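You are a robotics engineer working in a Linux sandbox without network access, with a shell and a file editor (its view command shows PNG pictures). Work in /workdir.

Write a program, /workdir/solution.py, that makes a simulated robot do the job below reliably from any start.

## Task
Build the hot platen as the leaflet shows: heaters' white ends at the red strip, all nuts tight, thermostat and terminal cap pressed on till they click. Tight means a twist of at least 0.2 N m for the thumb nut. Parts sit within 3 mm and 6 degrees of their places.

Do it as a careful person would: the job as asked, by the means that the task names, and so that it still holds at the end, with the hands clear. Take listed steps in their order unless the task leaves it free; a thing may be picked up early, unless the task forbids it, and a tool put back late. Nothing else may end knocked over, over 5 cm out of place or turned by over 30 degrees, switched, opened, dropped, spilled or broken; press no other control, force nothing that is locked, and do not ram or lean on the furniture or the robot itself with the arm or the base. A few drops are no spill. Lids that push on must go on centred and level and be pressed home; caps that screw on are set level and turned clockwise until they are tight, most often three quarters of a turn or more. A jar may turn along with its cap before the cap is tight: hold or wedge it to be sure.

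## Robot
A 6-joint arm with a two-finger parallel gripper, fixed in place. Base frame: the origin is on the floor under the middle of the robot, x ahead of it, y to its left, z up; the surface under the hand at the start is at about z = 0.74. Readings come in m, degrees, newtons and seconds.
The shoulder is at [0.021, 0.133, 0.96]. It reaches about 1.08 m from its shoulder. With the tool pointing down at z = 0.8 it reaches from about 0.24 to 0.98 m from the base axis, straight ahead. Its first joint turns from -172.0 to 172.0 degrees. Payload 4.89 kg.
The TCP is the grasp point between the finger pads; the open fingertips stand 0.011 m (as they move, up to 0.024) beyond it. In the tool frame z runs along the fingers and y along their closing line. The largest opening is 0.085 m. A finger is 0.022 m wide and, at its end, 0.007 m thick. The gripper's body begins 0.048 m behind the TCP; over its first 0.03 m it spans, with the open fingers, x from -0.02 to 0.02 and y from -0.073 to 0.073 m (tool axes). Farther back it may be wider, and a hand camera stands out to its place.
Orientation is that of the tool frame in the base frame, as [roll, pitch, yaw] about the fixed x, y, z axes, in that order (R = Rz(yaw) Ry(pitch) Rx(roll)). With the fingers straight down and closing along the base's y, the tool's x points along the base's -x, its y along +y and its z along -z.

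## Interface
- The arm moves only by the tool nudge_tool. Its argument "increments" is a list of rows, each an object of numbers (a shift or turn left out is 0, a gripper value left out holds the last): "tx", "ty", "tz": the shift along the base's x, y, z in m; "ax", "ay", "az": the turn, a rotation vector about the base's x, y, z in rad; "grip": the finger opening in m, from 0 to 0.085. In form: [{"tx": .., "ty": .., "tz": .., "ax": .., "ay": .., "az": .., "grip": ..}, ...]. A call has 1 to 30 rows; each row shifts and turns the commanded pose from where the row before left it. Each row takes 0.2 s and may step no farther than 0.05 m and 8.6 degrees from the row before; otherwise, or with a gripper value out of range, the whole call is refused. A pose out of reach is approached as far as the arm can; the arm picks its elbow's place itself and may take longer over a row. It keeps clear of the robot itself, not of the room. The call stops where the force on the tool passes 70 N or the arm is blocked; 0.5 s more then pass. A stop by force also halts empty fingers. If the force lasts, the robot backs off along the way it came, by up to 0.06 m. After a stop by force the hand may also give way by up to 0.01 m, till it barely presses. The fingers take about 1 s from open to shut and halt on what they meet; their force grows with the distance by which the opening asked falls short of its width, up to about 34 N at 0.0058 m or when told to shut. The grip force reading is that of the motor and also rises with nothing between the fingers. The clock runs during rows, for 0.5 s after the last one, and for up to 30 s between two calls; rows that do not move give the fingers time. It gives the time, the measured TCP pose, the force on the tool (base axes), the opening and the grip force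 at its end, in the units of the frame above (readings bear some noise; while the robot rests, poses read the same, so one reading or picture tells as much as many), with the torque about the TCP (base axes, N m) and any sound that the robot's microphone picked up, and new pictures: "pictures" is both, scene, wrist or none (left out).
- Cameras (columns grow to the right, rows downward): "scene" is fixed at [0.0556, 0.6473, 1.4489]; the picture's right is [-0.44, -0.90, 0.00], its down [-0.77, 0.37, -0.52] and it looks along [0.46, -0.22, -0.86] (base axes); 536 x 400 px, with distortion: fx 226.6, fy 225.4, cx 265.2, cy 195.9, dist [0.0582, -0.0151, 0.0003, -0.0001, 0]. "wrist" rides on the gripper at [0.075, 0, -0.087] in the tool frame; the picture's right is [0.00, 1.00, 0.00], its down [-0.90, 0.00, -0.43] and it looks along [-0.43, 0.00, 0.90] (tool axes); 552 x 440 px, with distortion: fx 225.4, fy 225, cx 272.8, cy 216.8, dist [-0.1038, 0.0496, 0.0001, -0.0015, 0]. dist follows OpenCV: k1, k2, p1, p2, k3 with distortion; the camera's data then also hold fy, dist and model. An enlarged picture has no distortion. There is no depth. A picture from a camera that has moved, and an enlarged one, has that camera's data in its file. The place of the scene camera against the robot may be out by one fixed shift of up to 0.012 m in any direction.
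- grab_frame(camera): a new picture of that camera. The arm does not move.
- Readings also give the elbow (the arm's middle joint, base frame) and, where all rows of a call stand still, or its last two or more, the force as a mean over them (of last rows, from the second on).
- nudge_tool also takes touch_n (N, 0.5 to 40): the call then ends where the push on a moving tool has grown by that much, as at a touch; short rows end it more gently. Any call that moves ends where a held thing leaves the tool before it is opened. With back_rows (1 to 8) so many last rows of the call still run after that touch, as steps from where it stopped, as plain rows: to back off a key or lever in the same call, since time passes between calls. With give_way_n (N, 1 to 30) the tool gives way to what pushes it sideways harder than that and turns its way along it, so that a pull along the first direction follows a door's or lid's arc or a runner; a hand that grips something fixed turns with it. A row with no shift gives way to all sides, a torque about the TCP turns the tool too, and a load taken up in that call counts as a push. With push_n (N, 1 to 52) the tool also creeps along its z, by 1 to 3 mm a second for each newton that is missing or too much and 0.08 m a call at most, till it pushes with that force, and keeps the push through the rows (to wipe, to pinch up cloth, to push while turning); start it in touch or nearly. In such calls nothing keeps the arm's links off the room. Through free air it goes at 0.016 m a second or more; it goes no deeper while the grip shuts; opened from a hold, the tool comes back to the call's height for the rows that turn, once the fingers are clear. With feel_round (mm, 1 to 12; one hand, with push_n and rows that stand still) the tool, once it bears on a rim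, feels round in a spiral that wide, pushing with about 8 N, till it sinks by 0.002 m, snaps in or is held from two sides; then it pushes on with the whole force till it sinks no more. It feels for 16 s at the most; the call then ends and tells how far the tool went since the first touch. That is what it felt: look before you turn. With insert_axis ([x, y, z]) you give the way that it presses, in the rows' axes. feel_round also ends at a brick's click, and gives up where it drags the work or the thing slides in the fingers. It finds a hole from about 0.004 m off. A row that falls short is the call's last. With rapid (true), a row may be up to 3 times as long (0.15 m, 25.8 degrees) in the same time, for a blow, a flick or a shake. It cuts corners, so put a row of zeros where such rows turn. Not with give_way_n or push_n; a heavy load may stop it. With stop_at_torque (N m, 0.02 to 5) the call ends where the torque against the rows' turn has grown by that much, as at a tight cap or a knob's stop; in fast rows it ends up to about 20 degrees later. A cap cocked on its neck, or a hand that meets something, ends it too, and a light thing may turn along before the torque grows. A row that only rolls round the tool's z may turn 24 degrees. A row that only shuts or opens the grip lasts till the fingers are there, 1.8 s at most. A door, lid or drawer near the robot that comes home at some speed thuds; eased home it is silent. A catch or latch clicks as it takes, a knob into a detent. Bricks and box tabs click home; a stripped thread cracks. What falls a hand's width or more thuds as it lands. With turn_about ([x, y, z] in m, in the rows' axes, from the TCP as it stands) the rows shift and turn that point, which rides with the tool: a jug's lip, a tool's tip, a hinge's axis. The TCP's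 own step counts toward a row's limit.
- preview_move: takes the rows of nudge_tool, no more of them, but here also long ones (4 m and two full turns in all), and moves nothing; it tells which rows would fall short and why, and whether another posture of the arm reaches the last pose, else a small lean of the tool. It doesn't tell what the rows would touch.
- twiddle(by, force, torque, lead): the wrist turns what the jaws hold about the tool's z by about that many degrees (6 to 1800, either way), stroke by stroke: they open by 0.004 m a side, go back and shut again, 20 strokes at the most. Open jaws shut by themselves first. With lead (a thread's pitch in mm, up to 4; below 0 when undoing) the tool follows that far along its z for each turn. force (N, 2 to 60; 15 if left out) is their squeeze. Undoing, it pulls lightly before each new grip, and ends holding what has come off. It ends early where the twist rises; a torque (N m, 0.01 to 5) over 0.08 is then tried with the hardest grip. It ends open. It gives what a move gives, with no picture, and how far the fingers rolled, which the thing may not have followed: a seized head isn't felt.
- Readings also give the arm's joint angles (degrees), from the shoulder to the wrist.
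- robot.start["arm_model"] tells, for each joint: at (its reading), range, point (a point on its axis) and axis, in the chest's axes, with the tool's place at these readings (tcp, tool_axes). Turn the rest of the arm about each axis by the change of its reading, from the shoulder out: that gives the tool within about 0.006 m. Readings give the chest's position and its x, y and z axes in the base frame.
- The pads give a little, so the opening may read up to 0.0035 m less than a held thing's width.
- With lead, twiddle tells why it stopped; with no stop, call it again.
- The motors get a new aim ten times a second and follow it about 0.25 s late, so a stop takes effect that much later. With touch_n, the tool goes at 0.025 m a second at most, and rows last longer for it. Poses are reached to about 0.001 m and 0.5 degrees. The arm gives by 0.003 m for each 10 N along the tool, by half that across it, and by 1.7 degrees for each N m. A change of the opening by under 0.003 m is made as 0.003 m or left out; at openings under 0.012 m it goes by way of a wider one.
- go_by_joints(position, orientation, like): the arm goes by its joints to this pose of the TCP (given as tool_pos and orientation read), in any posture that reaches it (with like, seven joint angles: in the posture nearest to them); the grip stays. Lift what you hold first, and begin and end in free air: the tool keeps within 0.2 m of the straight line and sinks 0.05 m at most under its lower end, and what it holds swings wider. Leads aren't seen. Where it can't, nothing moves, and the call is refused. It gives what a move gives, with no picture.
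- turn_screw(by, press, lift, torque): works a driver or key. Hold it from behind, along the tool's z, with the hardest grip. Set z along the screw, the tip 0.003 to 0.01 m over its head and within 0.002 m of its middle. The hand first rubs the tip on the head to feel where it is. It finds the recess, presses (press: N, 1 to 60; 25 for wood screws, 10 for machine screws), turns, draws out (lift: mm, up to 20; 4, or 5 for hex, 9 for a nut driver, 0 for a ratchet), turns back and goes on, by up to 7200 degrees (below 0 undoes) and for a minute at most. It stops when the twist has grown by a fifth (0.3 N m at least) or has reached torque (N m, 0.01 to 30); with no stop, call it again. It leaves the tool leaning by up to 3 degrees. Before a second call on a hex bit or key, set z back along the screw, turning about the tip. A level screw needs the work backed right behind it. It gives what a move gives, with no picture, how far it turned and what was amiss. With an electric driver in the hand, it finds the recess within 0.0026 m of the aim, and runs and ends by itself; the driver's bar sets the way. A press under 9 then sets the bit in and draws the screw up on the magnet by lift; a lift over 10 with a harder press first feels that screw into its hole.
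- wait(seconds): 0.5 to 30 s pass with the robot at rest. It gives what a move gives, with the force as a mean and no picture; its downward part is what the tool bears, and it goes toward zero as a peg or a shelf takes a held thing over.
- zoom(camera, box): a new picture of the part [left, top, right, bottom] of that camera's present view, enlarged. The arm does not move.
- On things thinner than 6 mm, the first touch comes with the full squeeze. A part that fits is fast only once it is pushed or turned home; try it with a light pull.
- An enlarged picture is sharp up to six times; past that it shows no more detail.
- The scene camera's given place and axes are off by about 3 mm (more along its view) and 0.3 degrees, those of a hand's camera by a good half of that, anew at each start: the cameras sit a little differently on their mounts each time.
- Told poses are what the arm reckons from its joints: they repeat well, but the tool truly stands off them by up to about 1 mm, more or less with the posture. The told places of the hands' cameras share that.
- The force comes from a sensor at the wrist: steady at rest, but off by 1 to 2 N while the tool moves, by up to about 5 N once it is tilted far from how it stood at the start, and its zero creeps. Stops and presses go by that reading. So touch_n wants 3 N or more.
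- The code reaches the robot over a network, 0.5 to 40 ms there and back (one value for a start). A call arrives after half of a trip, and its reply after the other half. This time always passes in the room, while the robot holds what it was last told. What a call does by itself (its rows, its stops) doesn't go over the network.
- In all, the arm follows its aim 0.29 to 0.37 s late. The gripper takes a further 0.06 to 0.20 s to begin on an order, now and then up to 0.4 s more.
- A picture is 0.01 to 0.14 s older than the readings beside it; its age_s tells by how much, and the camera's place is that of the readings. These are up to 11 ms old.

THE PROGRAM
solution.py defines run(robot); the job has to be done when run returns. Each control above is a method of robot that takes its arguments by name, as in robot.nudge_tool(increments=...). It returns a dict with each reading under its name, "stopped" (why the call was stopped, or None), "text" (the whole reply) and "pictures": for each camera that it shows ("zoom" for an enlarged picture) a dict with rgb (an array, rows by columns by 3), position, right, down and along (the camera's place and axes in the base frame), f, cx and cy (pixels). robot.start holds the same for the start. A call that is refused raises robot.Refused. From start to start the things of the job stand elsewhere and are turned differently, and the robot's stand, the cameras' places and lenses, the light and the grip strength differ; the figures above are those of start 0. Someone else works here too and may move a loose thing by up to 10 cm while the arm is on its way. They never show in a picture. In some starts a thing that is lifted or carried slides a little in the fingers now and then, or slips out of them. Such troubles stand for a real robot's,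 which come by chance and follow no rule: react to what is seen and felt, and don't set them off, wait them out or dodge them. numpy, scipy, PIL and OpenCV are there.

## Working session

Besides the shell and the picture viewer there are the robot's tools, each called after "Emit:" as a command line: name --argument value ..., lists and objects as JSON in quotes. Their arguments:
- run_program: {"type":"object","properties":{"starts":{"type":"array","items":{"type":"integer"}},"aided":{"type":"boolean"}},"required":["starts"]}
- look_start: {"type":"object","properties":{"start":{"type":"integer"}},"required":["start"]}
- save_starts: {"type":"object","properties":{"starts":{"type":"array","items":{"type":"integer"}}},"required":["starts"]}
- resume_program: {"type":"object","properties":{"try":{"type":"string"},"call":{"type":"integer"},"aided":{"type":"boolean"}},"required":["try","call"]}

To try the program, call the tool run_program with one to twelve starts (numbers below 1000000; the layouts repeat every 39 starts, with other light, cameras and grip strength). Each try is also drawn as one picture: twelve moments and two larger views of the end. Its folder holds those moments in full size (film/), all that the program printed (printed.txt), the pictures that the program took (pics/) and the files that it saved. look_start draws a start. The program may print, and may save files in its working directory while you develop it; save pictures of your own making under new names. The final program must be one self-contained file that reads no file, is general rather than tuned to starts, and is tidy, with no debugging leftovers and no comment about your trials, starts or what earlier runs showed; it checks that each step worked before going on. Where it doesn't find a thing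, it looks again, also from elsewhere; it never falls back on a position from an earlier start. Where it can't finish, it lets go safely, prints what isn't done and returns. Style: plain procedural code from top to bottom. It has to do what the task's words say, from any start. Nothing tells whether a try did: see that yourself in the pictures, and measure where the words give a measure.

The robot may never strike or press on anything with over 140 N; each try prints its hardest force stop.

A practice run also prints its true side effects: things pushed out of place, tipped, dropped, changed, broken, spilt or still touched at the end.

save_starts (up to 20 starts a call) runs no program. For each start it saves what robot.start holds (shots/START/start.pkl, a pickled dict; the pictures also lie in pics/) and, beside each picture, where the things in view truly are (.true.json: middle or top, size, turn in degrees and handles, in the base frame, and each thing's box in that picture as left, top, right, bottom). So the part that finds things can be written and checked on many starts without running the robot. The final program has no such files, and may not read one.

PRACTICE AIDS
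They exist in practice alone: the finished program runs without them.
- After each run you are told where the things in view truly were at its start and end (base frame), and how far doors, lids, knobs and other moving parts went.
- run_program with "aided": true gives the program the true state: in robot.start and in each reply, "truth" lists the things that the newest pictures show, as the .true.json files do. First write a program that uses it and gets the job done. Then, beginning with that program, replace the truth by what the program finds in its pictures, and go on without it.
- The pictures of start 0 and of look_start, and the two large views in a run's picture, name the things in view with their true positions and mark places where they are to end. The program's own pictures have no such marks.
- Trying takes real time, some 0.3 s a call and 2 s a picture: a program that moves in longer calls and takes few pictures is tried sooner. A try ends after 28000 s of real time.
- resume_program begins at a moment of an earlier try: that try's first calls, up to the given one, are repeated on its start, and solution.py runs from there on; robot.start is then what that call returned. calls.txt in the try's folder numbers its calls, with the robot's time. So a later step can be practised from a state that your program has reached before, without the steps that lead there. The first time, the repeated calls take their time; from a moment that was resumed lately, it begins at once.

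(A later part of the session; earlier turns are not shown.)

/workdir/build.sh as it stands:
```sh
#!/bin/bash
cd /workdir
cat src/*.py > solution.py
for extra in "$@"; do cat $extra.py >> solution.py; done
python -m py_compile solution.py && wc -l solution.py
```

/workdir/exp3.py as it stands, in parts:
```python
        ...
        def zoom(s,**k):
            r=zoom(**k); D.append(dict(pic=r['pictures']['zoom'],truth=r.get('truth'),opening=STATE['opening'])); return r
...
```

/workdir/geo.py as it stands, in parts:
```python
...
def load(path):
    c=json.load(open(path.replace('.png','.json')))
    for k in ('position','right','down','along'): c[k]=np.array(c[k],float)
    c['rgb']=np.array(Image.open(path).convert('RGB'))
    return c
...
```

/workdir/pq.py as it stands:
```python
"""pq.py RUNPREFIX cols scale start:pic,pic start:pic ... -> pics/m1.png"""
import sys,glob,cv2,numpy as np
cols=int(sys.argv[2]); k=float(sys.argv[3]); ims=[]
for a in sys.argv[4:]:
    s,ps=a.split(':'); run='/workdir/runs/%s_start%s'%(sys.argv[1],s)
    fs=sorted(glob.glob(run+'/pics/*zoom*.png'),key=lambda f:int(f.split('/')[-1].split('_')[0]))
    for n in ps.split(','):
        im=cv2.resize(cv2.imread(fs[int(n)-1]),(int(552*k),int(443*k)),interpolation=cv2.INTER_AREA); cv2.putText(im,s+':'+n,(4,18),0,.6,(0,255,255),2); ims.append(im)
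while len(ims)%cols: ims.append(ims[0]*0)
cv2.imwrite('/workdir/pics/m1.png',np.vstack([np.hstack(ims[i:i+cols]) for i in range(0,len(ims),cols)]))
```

View /workdir/pics/m1.png

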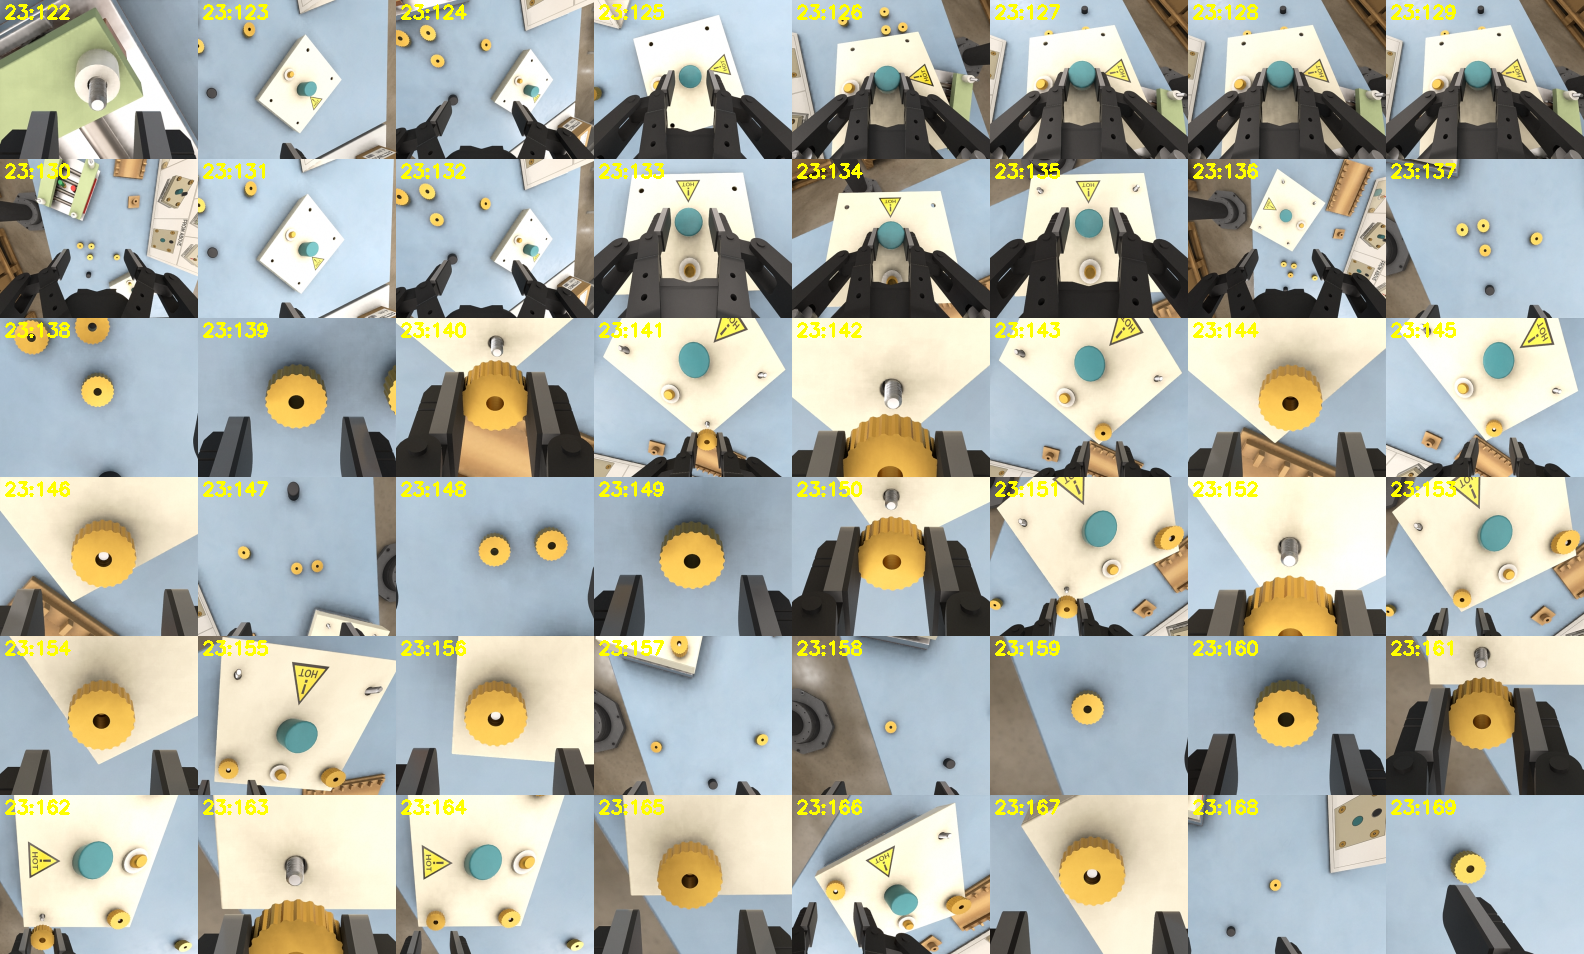

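```bash
cd /workdir && python pq.py 049 3 0.95 23:121,123,125,126,127,130 && python - <<'E'
import glob,json
fs=sorted(glob.glob('/workdir/runs/049_start23/pics/*zoom*.json'),key=lambda f:int(f.split('/')[-1].split('_')[0]))
for n in range(120,136):
    d=json.load(open(fs[n-1])); print(n,fs[n-1].split('/')[-1],d['position'],d['along'],d['right'])
E
awk '$4=="zoom"{n++} n>=121 && n<=131 {print n": "$0}' runs/049_start23/calls.txt | tr '\n' ';'; cat dev.py | head -80; cat mkres.py
```

```text
120 460_zoom.json [0.4773, 0.5179, 0.9623] [0.4174, 0.1075, -0.9024] [-0.2557, 0.9667, -0.0032]
121 468_zoom.json [0.4773, 0.5187, 0.9505] [0.4152, 0.1034, -0.9038] [-0.2579, 0.9662, -0.0079]
122 469_zoom.json [0.4773, 0.5188, 0.9505] [0.4152, 0.1034, -0.9038] [-0.2579, 0.9662, -0.0079]
123 471_zoom.json [0.7806, 0.2984, 1.05] [0.2903, -0.1648, -0.9426] [0.9036, 0.3713, 0.2134]
124 473_zoom.json [0.7483, 0.3758, 0.9647] [0.4182, -0.1189, -0.9006] [0.8636, 0.3595, 0.3536]
125 478_zoom.json [0.9973, 0.4006, 0.9451] [0.0415, 0.0644, -0.9971] [0.8649, -0.502, 0.0035]
126 486_zoom.json [0.6433, 0.5128, 0.9905] [0.0307, -0.0754, -0.9967] [-0.8753, -0.4835, 0.0097]
127 490_zoom.json [0.6176, 0.549, 0.9886] [0.2395, -0.3359, -0.9109] [-0.824, -0.5665, -0.0078]
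128 495_zoom.json [0.6162, 0.5482, 0.989] [0.2471, -0.3317, -0.9104] [-0.8235, -0.5669, -0.017]
129 500_zoom.json [0.6172, 0.5471, 0.9893] [0.2423, -0.3288, -0.9129] [-0.8234, -0.5673, -0.0142]
130 511_zoom.json [0.6375, 0.524, 1.0501] [0.178, -0.2052, -0.9624] [0.7462, 0.6657, -0.0039]
131 513_zoom.json [0.7797, 0.3015, 1.05] [0.2815, -0.1775, -0.943] [0.9047, 0.3765, 0.1992]
132 515_zoom.json [0.7487, 0.3741, 0.965] [0.4206, -0.1138, -0.9001] [0.8621, 0.3592, 0.3574]
133 520_zoom.json [0.971, 0.3944, 0.9434] [0.323, -0.0908, -0.942] [-0.2625, -0.965, 0.0031]
134 528_zoom.json [0.5309, 0.5339, 0.9904] [-0.3189, -0.1025, -0.9422] [-0.3001, 0.9539, -0.0023]
135 535_zoom.json [0.53, 0.5344, 0.993] [-0.3198, -0.1014, -0.9421] [-0.3, 0.9539, -0.0009]
121: 421 665.8 s zoom;122: 422 665.8 s zoom;122: 423 670.1 s nudge_tool;123: 424 670.1 s zoom;123: 425 672.3 s nudge_tool;124: 426 672.3 s zoom;124: 427 675.3 s nudge_tool;124: 428 677.8 s nudge_tool;124: 429 679.1 s nudge_tool;125: 430 679.1 s zoom;125: 431 681.4 s nudge_tool;125: 432 682.6 s nudge_tool;125: 433 684.1 s nudge_tool;125: 434 690.8 s nudge_tool;125: 435 692.6 s nudge_tool;125: 436 693.9 s nudge_tool;125: 437 695.2 s nudge_tool;126: 438 695.2 s zoom;126: 439 697.2 s nudge_tool;126: 440 698.9 s nudge_tool;126: 441 700.2 s nudge_tool;127: 442 700.2 s zoom;127: 443 702.1 s nudge_tool;127: 444 703.6 s nudge_tool;127: 445 704.6 s nudge_tool;127: 446 705.9 s nudge_tool;128: 447 705.9 s zoom;128: 448 707.8 s nudge_tool;128: 449 709.2 s nudge_tool;128: 450 710.3 s nudge_tool;128: 451 711.6 s nudge_tool;129: 452 711.6 s zoom;129: 453 713.4 s nudge_tool;129: 454 720.1 s nudge_tool;129: 455 722.4 s nudge_tool;129: 456 725.9 s nudge_tool;129: 457 727.1 s nudge_tool;129: 458 729.7 s nudge_tool;129: 459 730.8 s nudge_tool;129: 460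 732.5 s nudge_tool;129: 461 735.9 s nudge_tool;130: 462 735.9 s zoom;130: 463 739.4 s nudge_tool;131: 464 739.4 s zoom;131: 465 741.6 s nudge_tool;

# ---- development logging (never part of the final program)
import warnings; warnings.filterwarnings("ignore", "Gimbal")
import functools, time as _time, pickle as _pickle
np.set_printoptions(suppress=True, linewidth=250, precision=2)
_LOG = open("log.txt", "w", buffering=1)
_D = {"clock": 0, "pics": 0, "calls": 0, "depth": 0, "truth": None}
def _show(P):
    return str(np.round(np.r_[(P[:3, 3]) * 1e3, Rotation.from_matrix(P[:3, :3]).as_euler('xyz', degrees=True)], 1)).replace('  ', ' ').replace('  ', ' ')
def _fmt(x):
    if isinstance(x, np.ndarray):
        return _show(x) if x.shape == (4, 4) else str(np.round(x * 1e3).astype(int)) if x.size <= 3 else '~'
    if isinstance(x, (tuple, list)): return '(' + ','.join(map(_fmt, x[:6])) + ')'
    if isinstance(x, dict): return '{}'
    if isinstance(x, (float, np.floating)): return '%.3g' % x
    return str(x)[:70]
def _log(*a): print('%6.0f c%d p%d ' % (_D["clock"], _D["calls"], _D["pics"]) + ' ' * _D["depth"] + ' '.join(map(str, a)), file=_LOG)
def _wrap(name, args=True, enter=False):
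    fn = globals()[name]
    @functools.wraps(fn)
    def inner(*a, **k):
        if enter: _log('>', name, ' '.join(map(_fmt, a)))
        _D["depth"] += 1; t = _time.process_time()
        try: r = fn(*a, **k)
        finally: _D["depth"] -= 1
        t = _time.process_time() - t
        _log(name, ' '.join(map(_fmt, a)) if args and not enter else '', '->', _fmt(r), '[%.0fs cpu]' % t if t > 4 else '')
        return r
    globals()[name] = inner
for _n in ("table_bearings", "calibrate", "recover_base", "offset_in_seat", "tighten", "press_on_top", "resting_places", "plan_grasp", "take", "lower", "finish", "set_down", "shove", "lay_flat", "pick_out", "skirt_platen", "sightings", "line_up"): _wrap(_n, _n in ("sightings", "offset_in_seat"))
for _n in ("inspect", "survey", "add_part"): _wrap(_n, enter=True)
_fit = fit
def fit(*a, **k):
    r = _fit(*a, **k); _D.setdefault("fits", []).append(r[1]); return r
def _scored(name, what):
    fn = globals()[name]
    def inner(*a, **k):
        _D["fits"] = []; b = STATE.get("base"); r = fn(*a, **k)
        _log(name, what(a, r, b), 'best %.2f of %d' % (max(_D["fits"] + [0]), len(_D["fits"]))); return r
    globals()[name] = inner
_scored("track_base", lambda a, r, b: _show(inverse(b) @ STATE["base"]))
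_scored("measure_held", lambda a, r, b: _show(r) + ' d' + _show(inverse(a[1]) @ r))
_scored("aim_at", lambda a, r, b: _show(inverse(seat_pose(a[1])) @ r))
_scored("offset_in_seat", lambda a, r, b: '')
_scored("refit", lambda a, r, b: 'd' + _show(inverse(a[1]) @ r) if r is not None else 'NOT SEEN')
_scored("recover_base", lambda a, r, b: _show(inverse(b) @ STATE["base"]))
_scored("calibrate", lambda a, r, b: _show(STATE["base"]) + str(STATE["mount_error"] * 1e3))
_look = look
def look(*a):
    t = STATE["tool"]; v = _look(*a); d = difference(t, v["tool"])
    if np.abs(d[:3]).max() > 0.0004 or np.abs(d[3:]).max() > 0.003: _log('   drift', d[:3] * 1e3, np.degrees(d[3:]))
    return v
_identify = identify
def identify(views, *a):
    r = _identify(views, *a)
    if len(views) > 1: _log('identify', _fmt(r))
    return r
_NAMES = {'cartridge heater': 'heater', 'heat sensor': 'sensor', 'copper clamp bar': 'bar', 'insulating block': 'block', 'platen cover': 'cover', 'white spacer': 'spacer', 'safety thermostat': 'thermostat', 'terminal cap': 'cap', 'thumb nut': 'nut'}
_MID = dict(heater=0, sensor=14.5, bar=5, block=6, cover=27.5, spacer=7, thermostat=9, cap=9, nut=7.5)
_CASES = []
def _truth(kind, place):
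    if place is None or kind not in _MID: return None
    c = carry(place, [0, 0, _MID[kind] * MM]); T = [t for t in _D["truth"] or [] if _NAMES.get(t["name"]) == kind]
    t = min(T, key=lambda t: np.linalg.norm(c - t["centre"]), default=None)
    if t and np.linalg.norm(c - t["centre"]) < 0.04:
        _log('    vs truth', np.round((c - t["centre"]) * 1e3, 1), 'tilt', t.get("tilt"), '%.1f' % tilt_of(place)); return t
def _case(name, place_of):
    fn = globals()[name]
    def inner(*a, **k):
        before = dict(load=STATE["load"], shoulder=STATE["shoulder"], tool=STATE["tool"], base=STATE.get("base"), p0=_D["pics"]); r = fn(*a, **k)
        place = place_of(a, r)
        _CASES.append(dict(name=name, args=a, result=r if name != "inspect" else r and r[0], pic=_D["pics"], truth=a and _truth(a[0], place), mount=STATE["mount"], mount_error=STATE["mount_error"], opening=STATE["opening"], tint=STATE["table_tint"], placed=list(STATE["placed"]), base_after=STATE.get("base"), **before))
        return r
    globals()[name] = inner
_case("inspect", lambda a, r: r and r[0]); _case("refit", lambda a, r: r); _case("measure_held", lambda a, r: STATE["tool"] @ r)
_case("track_base", lambda a, r: None); _case("recover_base", lambda a, r: None); _case("offset_in_seat", lambda a, r: None if r is None else seat_pose(a[1]) @ r); _case("aim_at", lambda a, r: None)
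_plan_way = plan_way
def plan_way(kind, place, ground, targets):
    r = _plan_way(kind, place, ground, targets); t = r[0][1]
"""mkres.py RUN PIC [stop_after_n_placed]: builds solution.py that resumes with the state saved at that picture's case"""
import sys,pickle,re,subprocess,numpy as np
r,p=sys.argv[1],int(sys.argv[2]); more=int(sys.argv[3]) if len(sys.argv)>3 else 1
C=pickle.load(open('runs/%s/cases.pkl'%r,'rb')); c=min((c for c in C if c['name']=='inspect' and c['pic']>=p),key=lambda c:c['pic'])
L=open('runs/%s/log.txt'%r).read()
call=int(re.search(r' c(\d+) p%d +> inspect'%c['p0'],L)[1]); b=re.search(r'table_bearings.*\[ *(-?\d+) +(-?\d+)',L)
S=dict(mount=c['mount'].tolist(),mount_error=c['mount_error'].tolist(),table_tint=c['tint'].tolist(),base=c['base'].tolist(),shoulder=c['shoulder'].tolist(),bearings=[int(b[1])/1e3,int(b[2])/1e3])
open('resume.py','w').write('''
class _Stop(Exception): pass
_S, _PLACED, _LEAD, _MORE = %r, %r, %r, %d
def _resumed(robot):
    lens = robot.grab_frame(camera="wrist")["pictures"]["wrist"]; _D["pics"] = 0
    STATE.update({k: np.array(v) for k, v in _S.items()}, robot=robot, lens=lens, load=np.zeros((0, 3)), clicked=False, hands={kind: hand_points(width_of(kind) + 6 * MM) for kind in SEATS}, placed=list(_PLACED), setbacks=0, failed=[], survey=[])
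    call("wait", seconds=0.5)
    try: assemble()
    except _Stop: pass
    print([(k, len(free_seats(k))) for k in SEATS if free_seats(k)])
_run = _resumed
_list_leads, _search, _survey = list_leads, search, survey
def list_leads(kind):
    _list_leads(kind)
    if not _D.get("led"): STATE["leads"].insert(0, np.array(_LEAD)); _D["led"] = True
def search(kind):
    if len(STATE["placed"]) >= len(_PLACED) + _MORE or _D["calls"] > 220: raise _Stop
    return _search(kind)
_add_part = add_part
def add_part(kind, place, tops):
    if _MORE > 1 and not _D.get("set back"):
        _D["set back"] = True; STATE["leads"].insert(0, carry(place, patch_middle(kind))); return False
    return _add_part(kind, place, tops)
def survey(radii, spare):
    if len(radii) > 2: raise _Stop
    _survey(radii, spare)
'''%(S,c['placed'],c['args'][1].tolist(),more))
subprocess.run(['./build.sh','dev','resume']); print('call',call,c['args'][0],c['args'][1].round(3))
```

View /workdir/pics/m1.png

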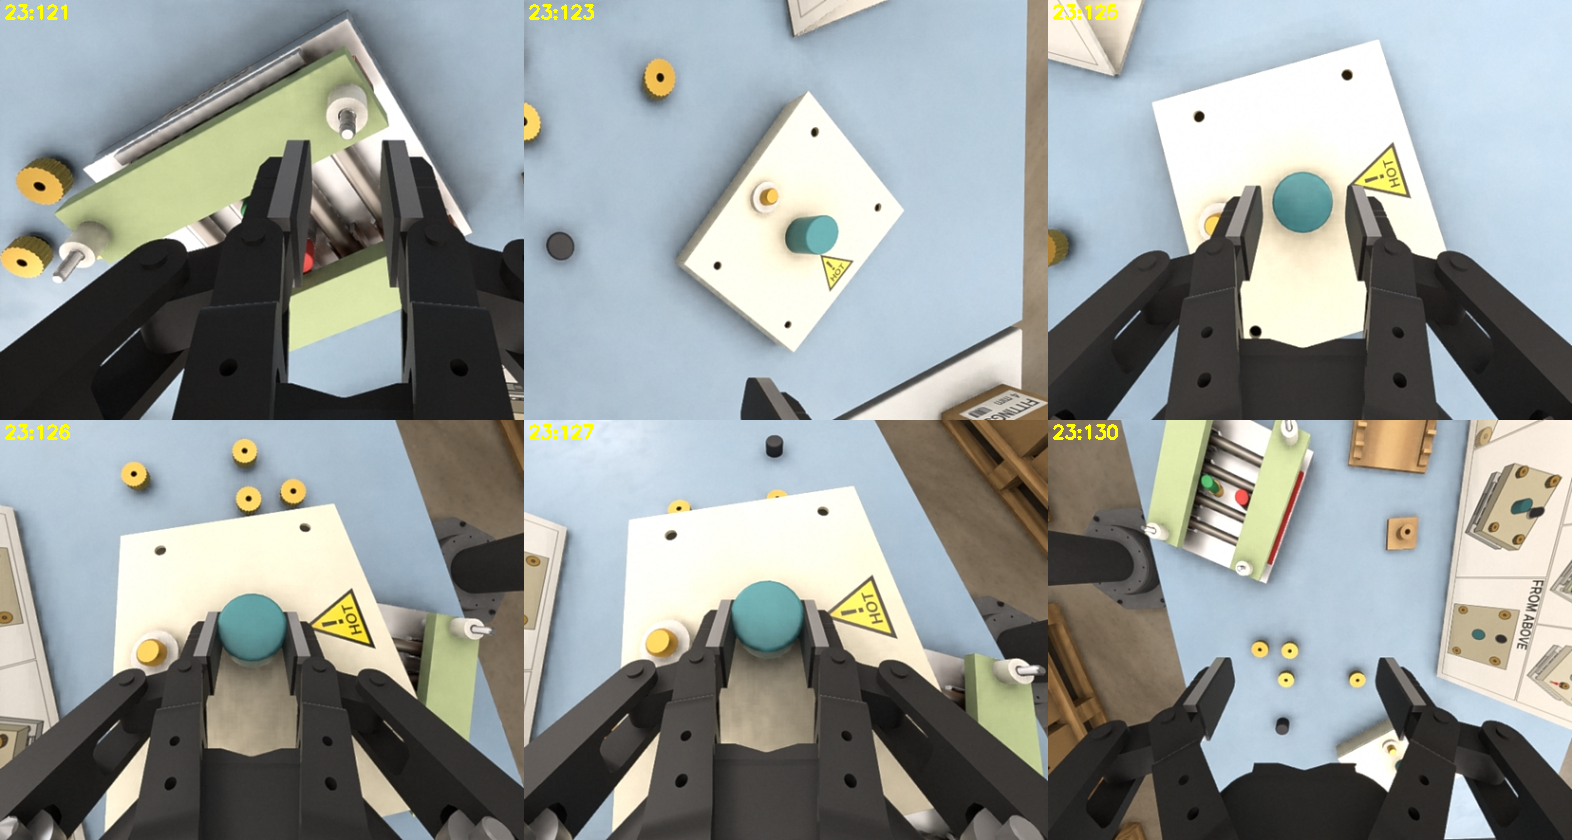

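```bash
cd /workdir && ls runs/049_start24/pics/*zoom*.png | wc -l; python pq.py 049 9 0.32 24:$(seq -s, 15 3 210)
```

```text
195Traceback (most recent call last):
  File "/workdir/pq.py", line 8, in <module>
    im=cv2.resize(cv2.imread(fs[int(n)-1]),(int(552*k),int(443*k)),interpolation=cv2.INTER_AREA); cv2.putText(im,s+':'+n,(4,18),0,.6,(0,255,255),2); ims.append(im)
                             ~~^^^^^^^^^^
IndexError: list index out of range
```

View /workdir/pics/m1.png

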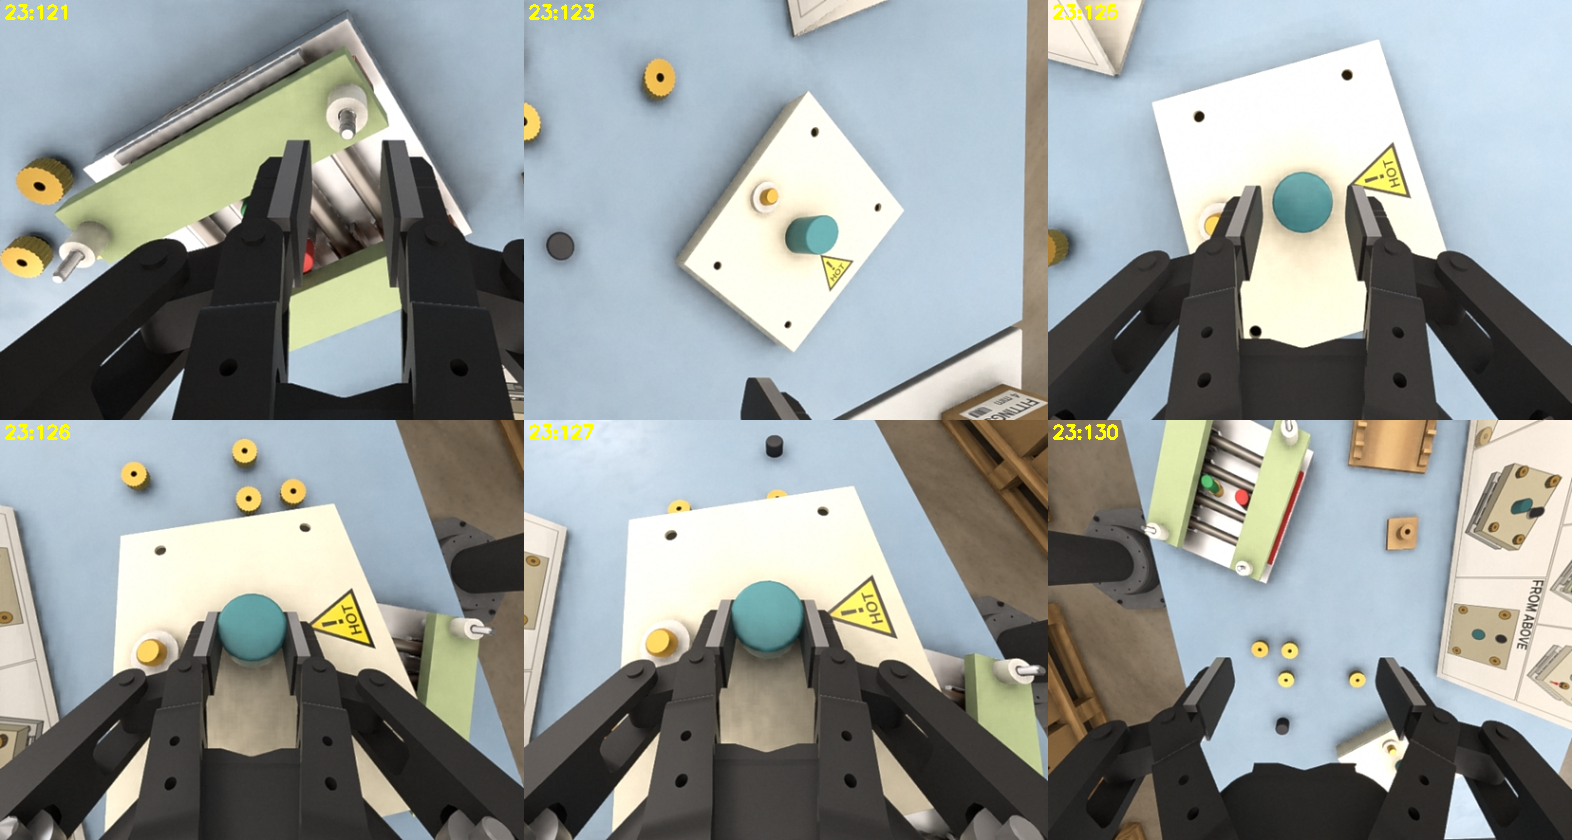

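```bash
cd /workdir && python pq.py 049 8 0.36 24:$(seq -s, 116 147)
```

```text
(no output)
```

View /workdir/pics/m1.png

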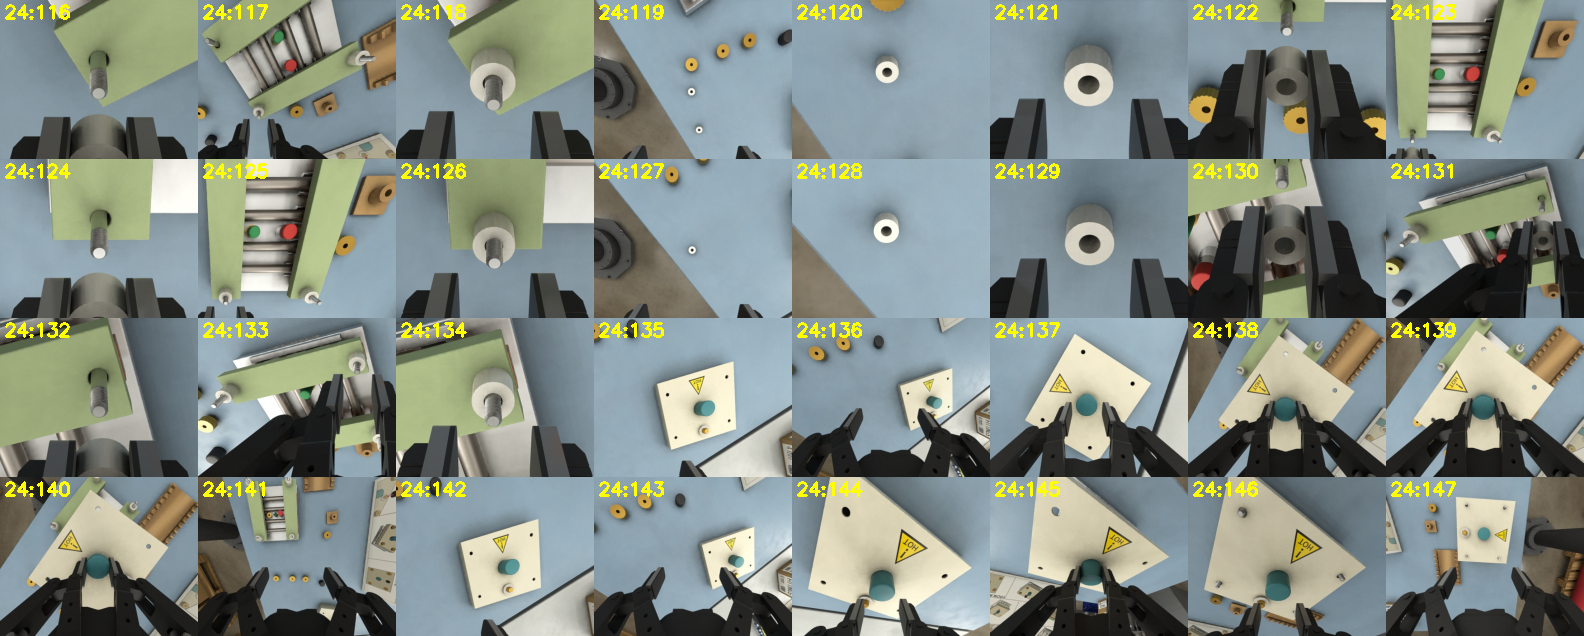

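```bash
cd /workdir && python pq.py 049 3 0.95 24:137,138,139,141,144,145 && python - <<'E'
import glob,json
fs=sorted(glob.glob('/workdir/runs/049_start24/pics/*zoom*.json'),key=lambda f:int(f.split('/')[-1].split('_')[0]))
for n in range(134,147):
    d=json.load(open(fs[n-1])); print(n,fs[n-1].split('/')[-1],d['position'],d['along'],d['right'])
E
awk '$4=="zoom"{n++} n>=136 && n<=139 {print n": "$0}' runs/049_start24/calls.txt | tr '\n' ';'; sed -n 80,140p dev.py; cp solution.py final_v5.py
```

```text
134 485_zoom.json [0.4495, 0.3947, 0.951] [0.3626, 0.2138, -0.9071] [-0.4983, 0.867, 0.0052]
135 487_zoom.json [0.8232, 0.1614, 1.0508] [0.1722, -0.2362, -0.9563] [0.9711, 0.2036, 0.1246]
136 489_zoom.json [0.8058, 0.2384, 0.9653] [0.3019, -0.205, -0.931] [0.9443, 0.1986, 0.2625]
137 493_zoom.json [1.0267, 0.2282, 0.9409] [-0.0495, -0.081, -0.9955] [0.8645, -0.5026, -0.0021]
138 500_zoom.json [0.5676, 0.4247, 0.9883] [0.0944, -0.0219, -0.9953] [0.2227, 0.9749, -0.0003]
139 533_zoom.json [0.5757, 0.4232, 0.9913] [0.024, -0.0176, -0.9996] [0.1511, 0.9885, -0.0138]
140 562_zoom.json [0.5746, 0.4236, 0.9896] [0.0355, -0.0128, -0.9993] [0.1642, 0.9864, -0.0068]
141 599_zoom.json [0.6018, 0.417, 1.0506] [0.155, -0.2114, -0.965] [0.7953, 0.6061, -0.005]
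142 601_zoom.json [0.8236, 0.1601, 1.0499] [0.1607, -0.2404, -0.9573] [0.9729, 0.2019, 0.1125]
143 603_zoom.json [0.8069, 0.2374, 0.9657] [0.302, -0.2077, -0.9304] [0.9445, 0.198, 0.2623]
144 607_zoom.json [0.918, 0.2518, 0.8894] [0.6158, -0.3591, -0.7013] [0.5014, 0.8653, -0.0028]
145 614_zoom.json [0.4767, 0.3228, 0.9365] [0.2165, 0.6801, -0.7004] [-0.9531, 0.3026, -0.0008]
146 626_zoom.json [0.4756, 0.3235, 0.9402] [0.2185, 0.6771, -0.7027] [-0.9507, 0.3099, 0.003]
136: 443 670.1 s zoom;136: 444 672.9 s nudge_tool;136: 445 675.2 s nudge_tool;136: 446 676.4 s nudge_tool;137: 447 676.4 s zoom;137: 448 678.8 s nudge_tool;137: 449 680.0 s nudge_tool;137: 450 681.4 s nudge_tool;137: 451 685.7 s nudge_tool;137: 452 686.7 s nudge_tool;137: 453 688.0 s nudge_tool;138: 454 688.0 s zoom;138: 455 689.8 s nudge_tool;138: 456 691.1 s nudge_tool;138: 457 692.5 s nudge_tool;138: 458 694.0 s nudge_tool;138: 459 695.4 s nudge_tool;138: 460 696.9 s nudge_tool;138: 461 698.5 s nudge_tool;138: 462 699.6 s nudge_tool;138: 463 700.8 s nudge_tool;138: 464 701.6 s nudge_tool;138: 465 718.9 s nudge_tool;138: 466 719.7 s nudge_tool;138: 467 720.8 s nudge_tool;138: 468 722.0 s nudge_tool;138: 469 722.9 s nudge_tool;138: 470 740.1 s nudge_tool;138: 471 740.9 s nudge_tool;138: 472 742.0 s nudge_tool;138: 473 743.2 s nudge_tool;138: 474 744.1 s nudge_tool;138: 475 761.3 s nudge_tool;138: 476 762.2 s nudge_tool;138: 477 763.2 s nudge_tool;138: 478 765.1 s nudge_tool;138: 479 765.9 s nudge_tool;138: 480 766.8 s nudge_tool;138: 481 768.2 s nudge_tool;138: 482 769.7 s nudge_tool;138: 483 770.7 s nudge_tool;138: 484 772.0 s nudge_tool;139: 485 772.0 s zoom;139: 486 773.7 s nudge_tool;139: 487 774.9 s nudge_tool;139: 488 776.6 s nudge_tool;139: 489 777.6 s nudge_tool;139: 490 778.9 s nudge_tool;139: 491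 779.7 s nudge_tool;139: 492 780.6 s nudge_tool;139: 493 797.8 s nudge_tool;139: 494 798.7 s nudge_tool;139: 495 799.8 s nudge_tool;139: 496 801.0 s nudge_tool;139: 497 801.9 s nudge_tool;139: 498 819.1 s nudge_tool;139: 499 819.9 s nudge_tool;139: 500 821.1 s nudge_tool;139: 501 822.3 s nudge_tool;139: 502 823.2 s nudge_tool;139: 503 840.4 s nudge_tool;139: 504 841.3 s nudge_tool;139: 505 842.3 s nudge_tool;139: 506 844.2 s nudge_tool;139: 507 845.0 s nudge_tool;139: 508 846.5 s nudge_tool;139: 509 847.9 s nudge_tool;139: 510 849.0 s nudge_tool;139: 511 850.2 s nudge_tool;    r = _plan_way(kind, place, ground, targets); t = r[0][1]
    if t is not None and crowding(t, STATE["hands"][kind], ground) > 3: _log("crowded %.0f" % crowding(t, STATE["hands"][kind], ground))
    return r
_lower = lower
def lower(kind, goal):
    _D["goal"] = goal; _log('start', _show(inverse(pose(goal[:3, 3])) @ STATE["tool"]))
    return _lower(kind, goal)
class _Robot:
    def __init__(s, r): s._r = r
    def __getattr__(s, n):
        f = getattr(s._r, n)
        if n in ("start", "Refused"): return f
        def g(**k):
            r = f(**k); _D["calls"] += 1; _D["clock"] = r.get("clock", _D["clock"]); _D["pics"] += bool(r.get("pictures"))
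            if n == "zoom": _D["truth"] = r.get("truth")
            if n not in ("zoom", "grab_frame") and (r["stopped"] or r.get("heard") or n != "nudge_tool" or "push_n" in k or max(map(abs, r["force"])) > 6):
                g0 = _D.get("goal", np.eye(4))[:3, 3]
                _log('  .', n, {a: b for a, b in k.items() if a not in ("increments", "insert_axis")}, np.round((r["tool_pos"] - g0) * 1e3, 1), 'F', r["force"], r.get("mean force", ''), r["gripper_width"], r.get("heard") or '', r.get("fingers rolled", ''), (r["stopped"] or '')[:75])
            return r
        return g
_run = run
def run(robot):
    try: _run(_Robot(robot))
    finally: _pickle.dump(_CASES, open("cases.pkl", "wb")); _log('END', STATE.get("placed") and len(STATE["placed"]))
_move = move
def move(*goals, **k):
    r = _move(*goals, **k)
    if r and k.get("touch_n") in (7, 8, 12) and "force" in r:
        _log("   TOUCH at", _show(inverse(goals[-1]) @ STATE["tool"]), "lean %.0f" % lean_of(STATE["tool"])); _look(carry(STATE["tool"], [0, 0, 0.02]), 0.035)
    return r
def lean_of(tool): return angle_between(tool[:3, 2], -UP)
```

View /workdir/pics/m1.png

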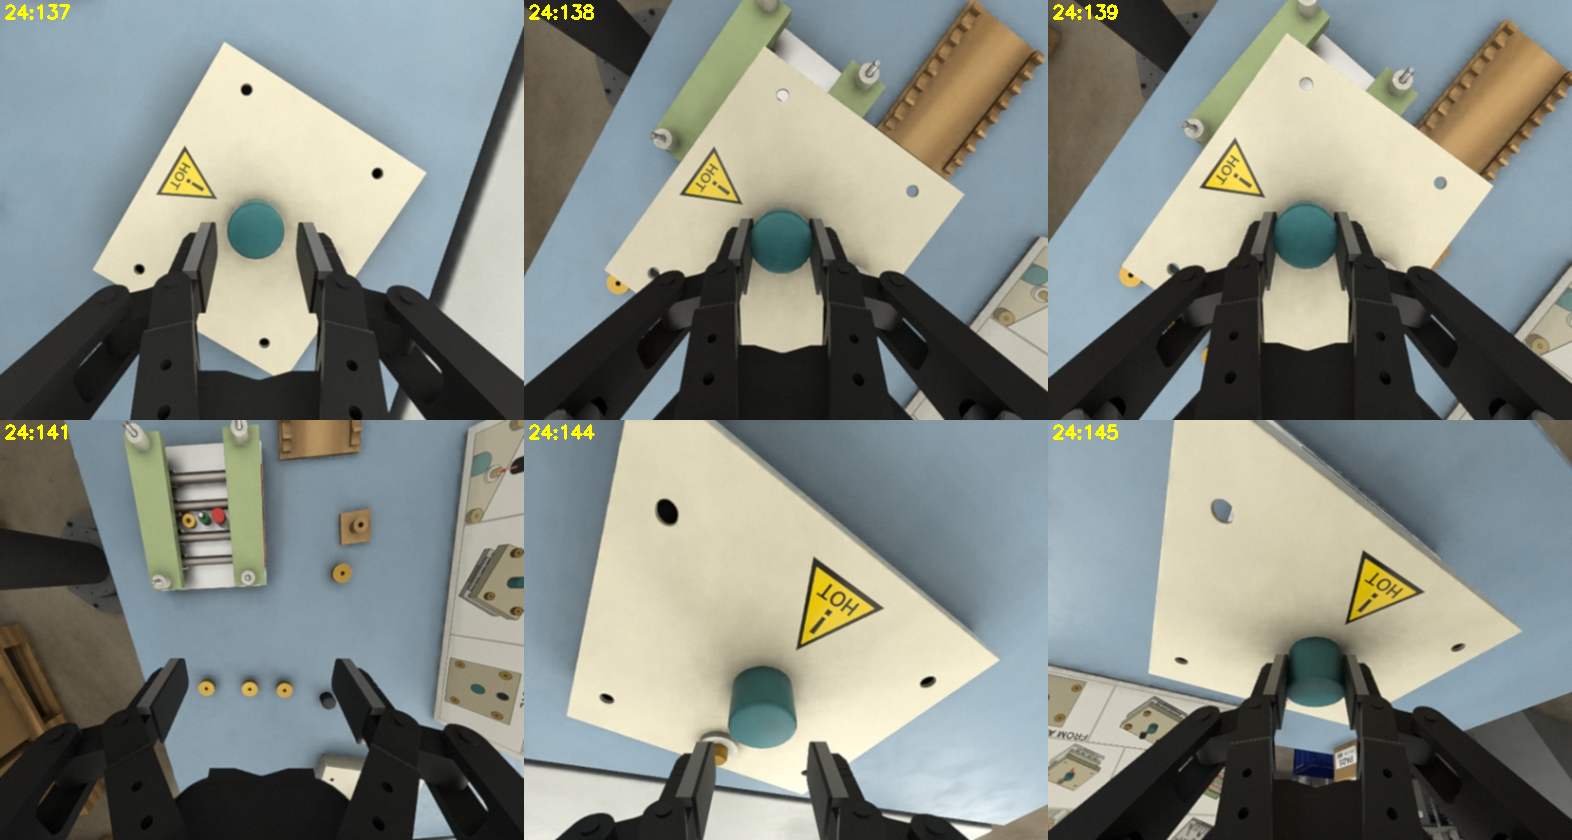

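```bash
cd /workdir && python - <<'E'
import cv2
im=cv2.imread('runs/049_start24/pics/599_zoom.png'); a=cv2.resize(im[0:200,110:310],(700,700),interpolation=cv2.INTER_CUBIC)
im=cv2.imread('runs/049_start23/pics/511_zoom.png'); b=cv2.resize(im[0:200,90:290],(700,700),interpolation=cv2.INTER_CUBIC)
cv2.imwrite('pics/m1.png',cv2.hconcat([a,b]))
E
cat > probe1.py <<'E'
def show(r):
    print(r.get("clock"), r.get("tool_pos"), r.get("orientation"), r.get("force"), r.get("gripper_width"), r.get("heard"), r.get("stopped"))
    for t in r.get("truth") or []:
        if t["name"] in ("heater plate", "platen cover", "heat sensor", "safety thermostat", "insulating block"):
            print("   ", t["name"], t.get("centre"), t.get("turn"), t.get("tilt"))
def run(robot):
    show(robot.start)
    show(robot.zoom(camera="scene", box=[180, 120, 360, 254]))
    show(robot.grab_frame(camera="wrist"))
E
cp probe1.py solution.py
```

```text
(no output)
```

View /workdir/pics/m1.png

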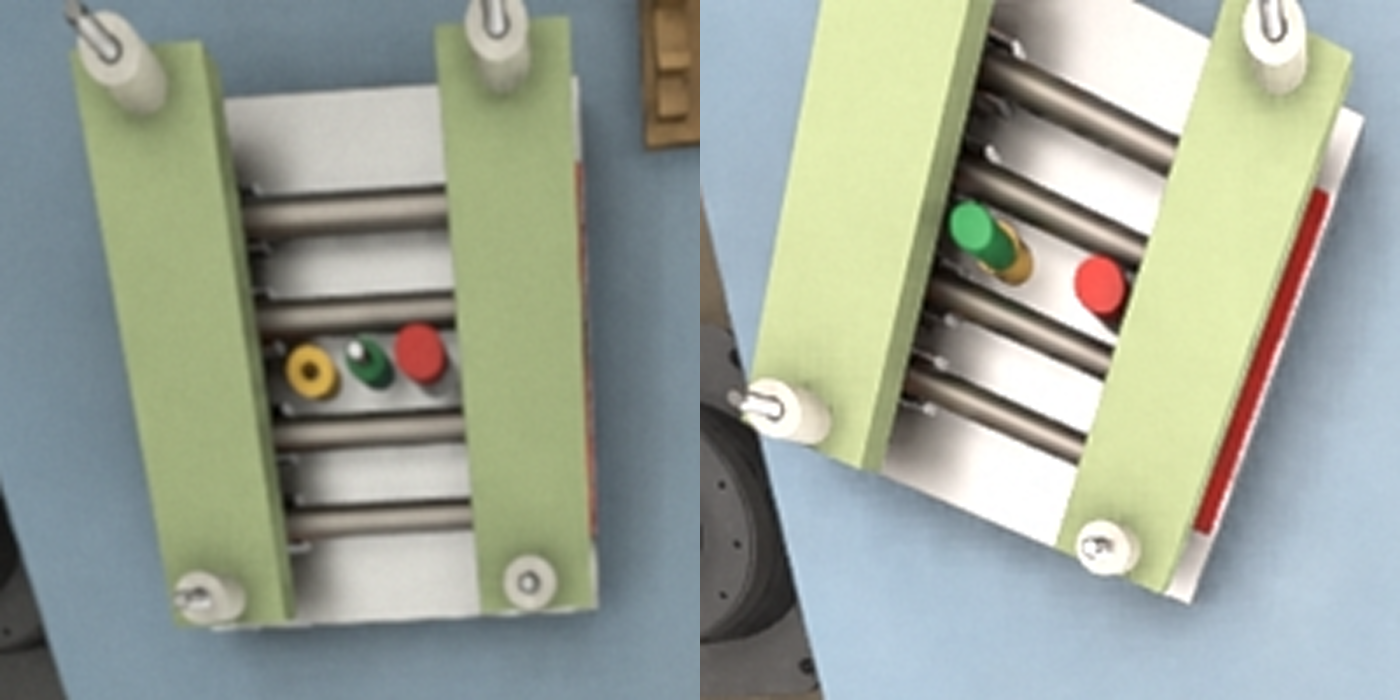

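Emit:
resume_program --try "049_start23" --call 433 --aided true

```text
start 23: the program ran to its end; ended at 684 s after 2 calls; force stops 0; side effects: platen cover is still touched; picture: runs/050_start23/film.png
truly, at the start (base frame, m): cartridge heater middle [0.476, 0.784, 0.746], turned 127.0 degrees; cartridge heater middle [0.573, 0.763, 0.758], turned -53.0 degrees; cartridge heater middle [0.594, 0.735, 0.758], turned -53.0 degrees; cartridge heater middle [0.615, 0.706, 0.758], turned -53.0 degrees; heat sensor middle [0.508, 0.572, 0.754], turned -122.0 degrees; copper clamp bar middle [0.4, 0.645, 0.745], turned -51.0 degrees; insulating block middle [0.427, 0.803, 0.746], turned 45.0 degrees; copper clamp bar middle [0.575, 0.368, 0.745], turned -29.0 degrees; insulating block middle [0.421, 0.922, 0.746], turned 39.0 degrees; platen cover middle [0.991, 0.391, 0.767], turned 76.0 degrees; white spacer middle [0.455, 0.495, 0.747], turned -90.0 degrees; white spacer middle [0.761, 0.545, 0.747], turned 129.0 degrees; white spacer middle [0.775, 0.584, 0.747], turned 129.0 degrees; safety thermostat middle [0.727, 0.689, 0.749], turned 63.0 degrees; terminal cap middle [0.785, 0.296, 0.749], turned 13.0 degrees; thumb nut middle [0.663, 0.387, 0.747], turned -41.0 degrees
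truly, at the end (base frame, m): copper clamp bar middle [0.599, 0.486, 0.774], turned -45.0 degrees; insulating block middle [0.6, 0.487, 0.785], turned -45.0 degrees; platen cover middle [0.99, 0.39, 0.797], turned 76.0 degrees; thumb nut middle [0.728, 0.373, 0.747], turned -39.0 degrees; thumb nut middle [0.814, 0.451, 0.747], turned -79.0 degrees; heater plate middle [0.637, 0.523, 0.78], turned -45.0 degrees; leaflet middle [0.831, 0.758, 0.873], turned -45.0 degrees
684.1 [0.9856, 0.3823, 0.8261] [180.0, -30.4, 60.0] [-1.0, 0.0, -3.2] 0.0337 None None
    heat sensor [0.623, 0.509, 0.771] None 0
    insulating block [0.6, 0.487, 0.785] None 0
    insulating block [0.674, 0.56, 0.785] None 0
    platen cover [0.99, 0.39, 0.797] None 0
    safety thermostat [0.651, 0.538, 0.775] None 0
None None None None None None None
    heat sensor [0.623, 0.509, 0.771] None 0
    insulating block [0.6, 0.487, 0.785] None 0
    insulating block [0.674, 0.56, 0.785] None 0
    platen cover [0.99, 0.39, 0.797] None 0
    safety thermostat [0.651, 0.538, 0.775] None 0
None None None None None None None
    insulating block [0.6, 0.487, 0.785] None 0
    insulating block [0.674, 0.56, 0.785] None 0
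    platen cover [0.99, 0.39, 0.797] None 0
    heater plate [0.637, 0.523, 0.78] None 0
```

Emit:
resume_program --try "049_start24" --call 450 --aided true

```text
start 24: the program ran to its end; ended at 682 s after 2 calls; force stops 0; side effects: platen cover is still touched; picture: runs/051_start24/film.png
truly, at the start (base frame, m): cartridge heater middle [0.487, 0.666, 0.758], turned -45.0 degrees; cartridge heater middle [0.513, 0.641, 0.758], turned -45.0 degrees; cartridge heater middle [0.538, 0.616, 0.758], turned -45.0 degrees; cartridge heater middle [0.564, 0.59, 0.758], turned -45.0 degrees; copper clamp bar middle [0.354, 0.459, 0.745], turned 161.0 degrees; insulating block middle [0.392, 0.697, 0.746], turned 45.0 degrees; copper clamp bar middle [0.426, 0.555, 0.745], turned -58.0 degrees; insulating block middle [0.313, 0.757, 0.746], turned -167.0 degrees; platen cover middle [1.009, 0.2, 0.767], turned -152.0 degrees; white spacer middle [0.658, 0.164, 0.747], turned -32.0 degrees; white spacer middle [0.46, 0.408, 0.747], turned 23.0 degrees; white spacer middle [0.701, 0.082, 0.747], turned 67.0 degrees; terminal cap middle [0.819, 0.32, 0.749], turned -175.0 degrees; thumb nut middle [0.643, 0.218, 0.747], turned -68.0 degrees; thumb nut middle [0.7, 0.26, 0.747], turned 45.0 degrees; thumb nut middle [0.746, 0.293, 0.747], turned 107.0 degrees
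truly, at the end (base frame, m): cartridge heater middle [0.588, 0.429, 0.762], turned -45.0 degrees; cartridge heater middle [0.614, 0.405, 0.762], turned -45.0 degrees; cartridge heater middle [0.566, 0.45, 0.762], turned -45.0 degrees; cartridge heater middle [0.634, 0.383, 0.762], turned -45.0 degrees; copper clamp bar middle [0.638, 0.454, 0.774], turned 135.0 degrees; insulating block middle [0.565, 0.381, 0.785], turned -45.0 degrees; copper clamp bar middle [0.564, 0.381, 0.774], turned -45.0 degrees; insulating block middle [0.638, 0.455, 0.785], turned 135.0 degrees; platen cover middle [1.008, 0.2, 0.797], turned -152.0 degrees; white spacer middle [0.615, 0.329, 0.798], turned -77.0 degrees; white spacer middle [0.688, 0.403, 0.798], turned 7.0 degrees; white spacer middle [0.513, 0.431, 0.798], turned 97.0 degrees; white spacer middle [0.586, 0.505, 0.798], turned -177.0 degrees; safety thermostat middle [0.615, 0.432, 0.775], turned -12.0 degrees; terminal cap middle [0.819, 0.32, 0.749], turned -175.0 degrees; thumb nut middle [0.643, 0.218, 0.747], turned -68.0 degrees
681.4 [1.0052, 0.1949, 0.8273] [179.6, -20.1, 60.5] [0.6, -0.1, -3.7] 0.0336 None None
    insulating block [0.565, 0.381, 0.785] None 0
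    insulating block [0.638, 0.455, 0.785] None 0
    platen cover [1.008, 0.2, 0.797] None 0
None None None None None None None
    insulating block [0.565, 0.381, 0.785] None 0
    insulating block [0.638, 0.455, 0.785] None 0
    platen cover [1.008, 0.2, 0.797] None 0
    safety thermostat [0.615, 0.432, 0.775] None 0
None None None None None None None
    insulating block [0.565, 0.381, 0.785] None 0
    insulating block [0.638, 0.455, 0.785] None 0
    platen cover [1.008, 0.2, 0.797] None 0
    safety thermostat [0.615, 0.432, 0.775] None 0
```

Emit:
resume_program --try "049_start24" --call 451 --aided true

```text
start 24: the program ran to its end; ended at 686 s after 2 calls; force stops 0; side effects: platen cover is still touched; picture: runs/052_start24/film.png
truly, at the start (base frame, m): cartridge heater middle [0.487, 0.666, 0.758], turned -45.0 degrees; cartridge heater middle [0.513, 0.641, 0.758], turned -45.0 degrees; cartridge heater middle [0.538, 0.616, 0.758], turned -45.0 degrees; cartridge heater middle [0.564, 0.59, 0.758], turned -45.0 degrees; copper clamp bar middle [0.354, 0.459, 0.745], turned 161.0 degrees; insulating block middle [0.392, 0.697, 0.746], turned 45.0 degrees; copper clamp bar middle [0.426, 0.555, 0.745], turned -58.0 degrees; insulating block middle [0.313, 0.757, 0.746], turned -167.0 degrees; platen cover middle [1.009, 0.2, 0.767], turned -152.0 degrees; white spacer middle [0.658, 0.164, 0.747], turned -32.0 degrees; white spacer middle [0.46, 0.408, 0.747], turned 23.0 degrees; white spacer middle [0.701, 0.082, 0.747], turned 67.0 degrees; terminal cap middle [0.819, 0.32, 0.749], turned -175.0 degrees; thumb nut middle [0.643, 0.218, 0.747], turned -68.0 degrees; thumb nut middle [0.7, 0.26, 0.747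], turned 45.0 degrees; thumb nut middle [0.746, 0.293, 0.747], turned 107.0 degrees
truly, at the end (base frame, m): cartridge heater middle [0.52, 0.411, 0.762], turned -50.0 degrees; cartridge heater middle [0.476, 0.46, 0.762], turned -50.0 degrees; cartridge heater middle [0.538, 0.388, 0.762], turned -50.0 degrees; heat sensor middle [0.507, 0.425, 0.77], turned 1.0 degrees; copper clamp bar middle [0.548, 0.458, 0.774], turned 130.0 degrees; insulating block middle [0.469, 0.391, 0.785], turned -50.0 degrees; copper clamp bar middle [0.469, 0.391, 0.774], turned -50.0 degrees; insulating block middle [0.548, 0.458, 0.785], turned 130.0 degrees; platen cover middle [0.603, 0.417, 0.859], turned -49.0 degrees; white spacer middle [0.514, 0.335, 0.798], turned -82.0 degrees; white spacer middle [0.594, 0.403, 0.798], turned 3.0 degrees; white spacer middle [0.422, 0.446, 0.798], turned 92.0 degrees; white spacer middle [0.501, 0.513, 0.798], turned 178.0 degrees; safety thermostat middle [0.523, 0.437, 0.775], turned -17.0 degrees; terminal cap middle [0.819, 0.32, 0.749], turned -175.0 degrees; thumb nut middle [0.643, 0.218, 0.747], turned -68.0 degrees
685.7 [0.6077, 0.4156, 0.8895] [180.0, -19.9, 167.2] [0.7, -0.5, -3.5] 0.0336 None None
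    insulating block [0.469, 0.391, 0.785] None 0
    insulating block [0.548, 0.458, 0.785] None 0
    platen cover [0.603, 0.417, 0.859] None 4
    heater plate [0.508, 0.424, 0.78] None 0
None None None None None None None
    heat sensor [0.507, 0.425, 0.77] None 180
    insulating block [0.469, 0.391, 0.785] None 0
    insulating block [0.548, 0.458, 0.785] None 0
    platen cover [0.603, 0.417, 0.859] None 4
    safety thermostat [0.523, 0.437, 0.775] None 0
None None None None None None None
    heat sensor [0.507, 0.425, 0.77] None 180
    insulating block [0.469, 0.391, 0.785] None 0
    insulating block [0.548, 0.458, 0.785] None 0
    platen cover [0.603, 0.417, 0.859] None 4
    safety thermostat [0.523, 0.437, 0.775] None 0
```

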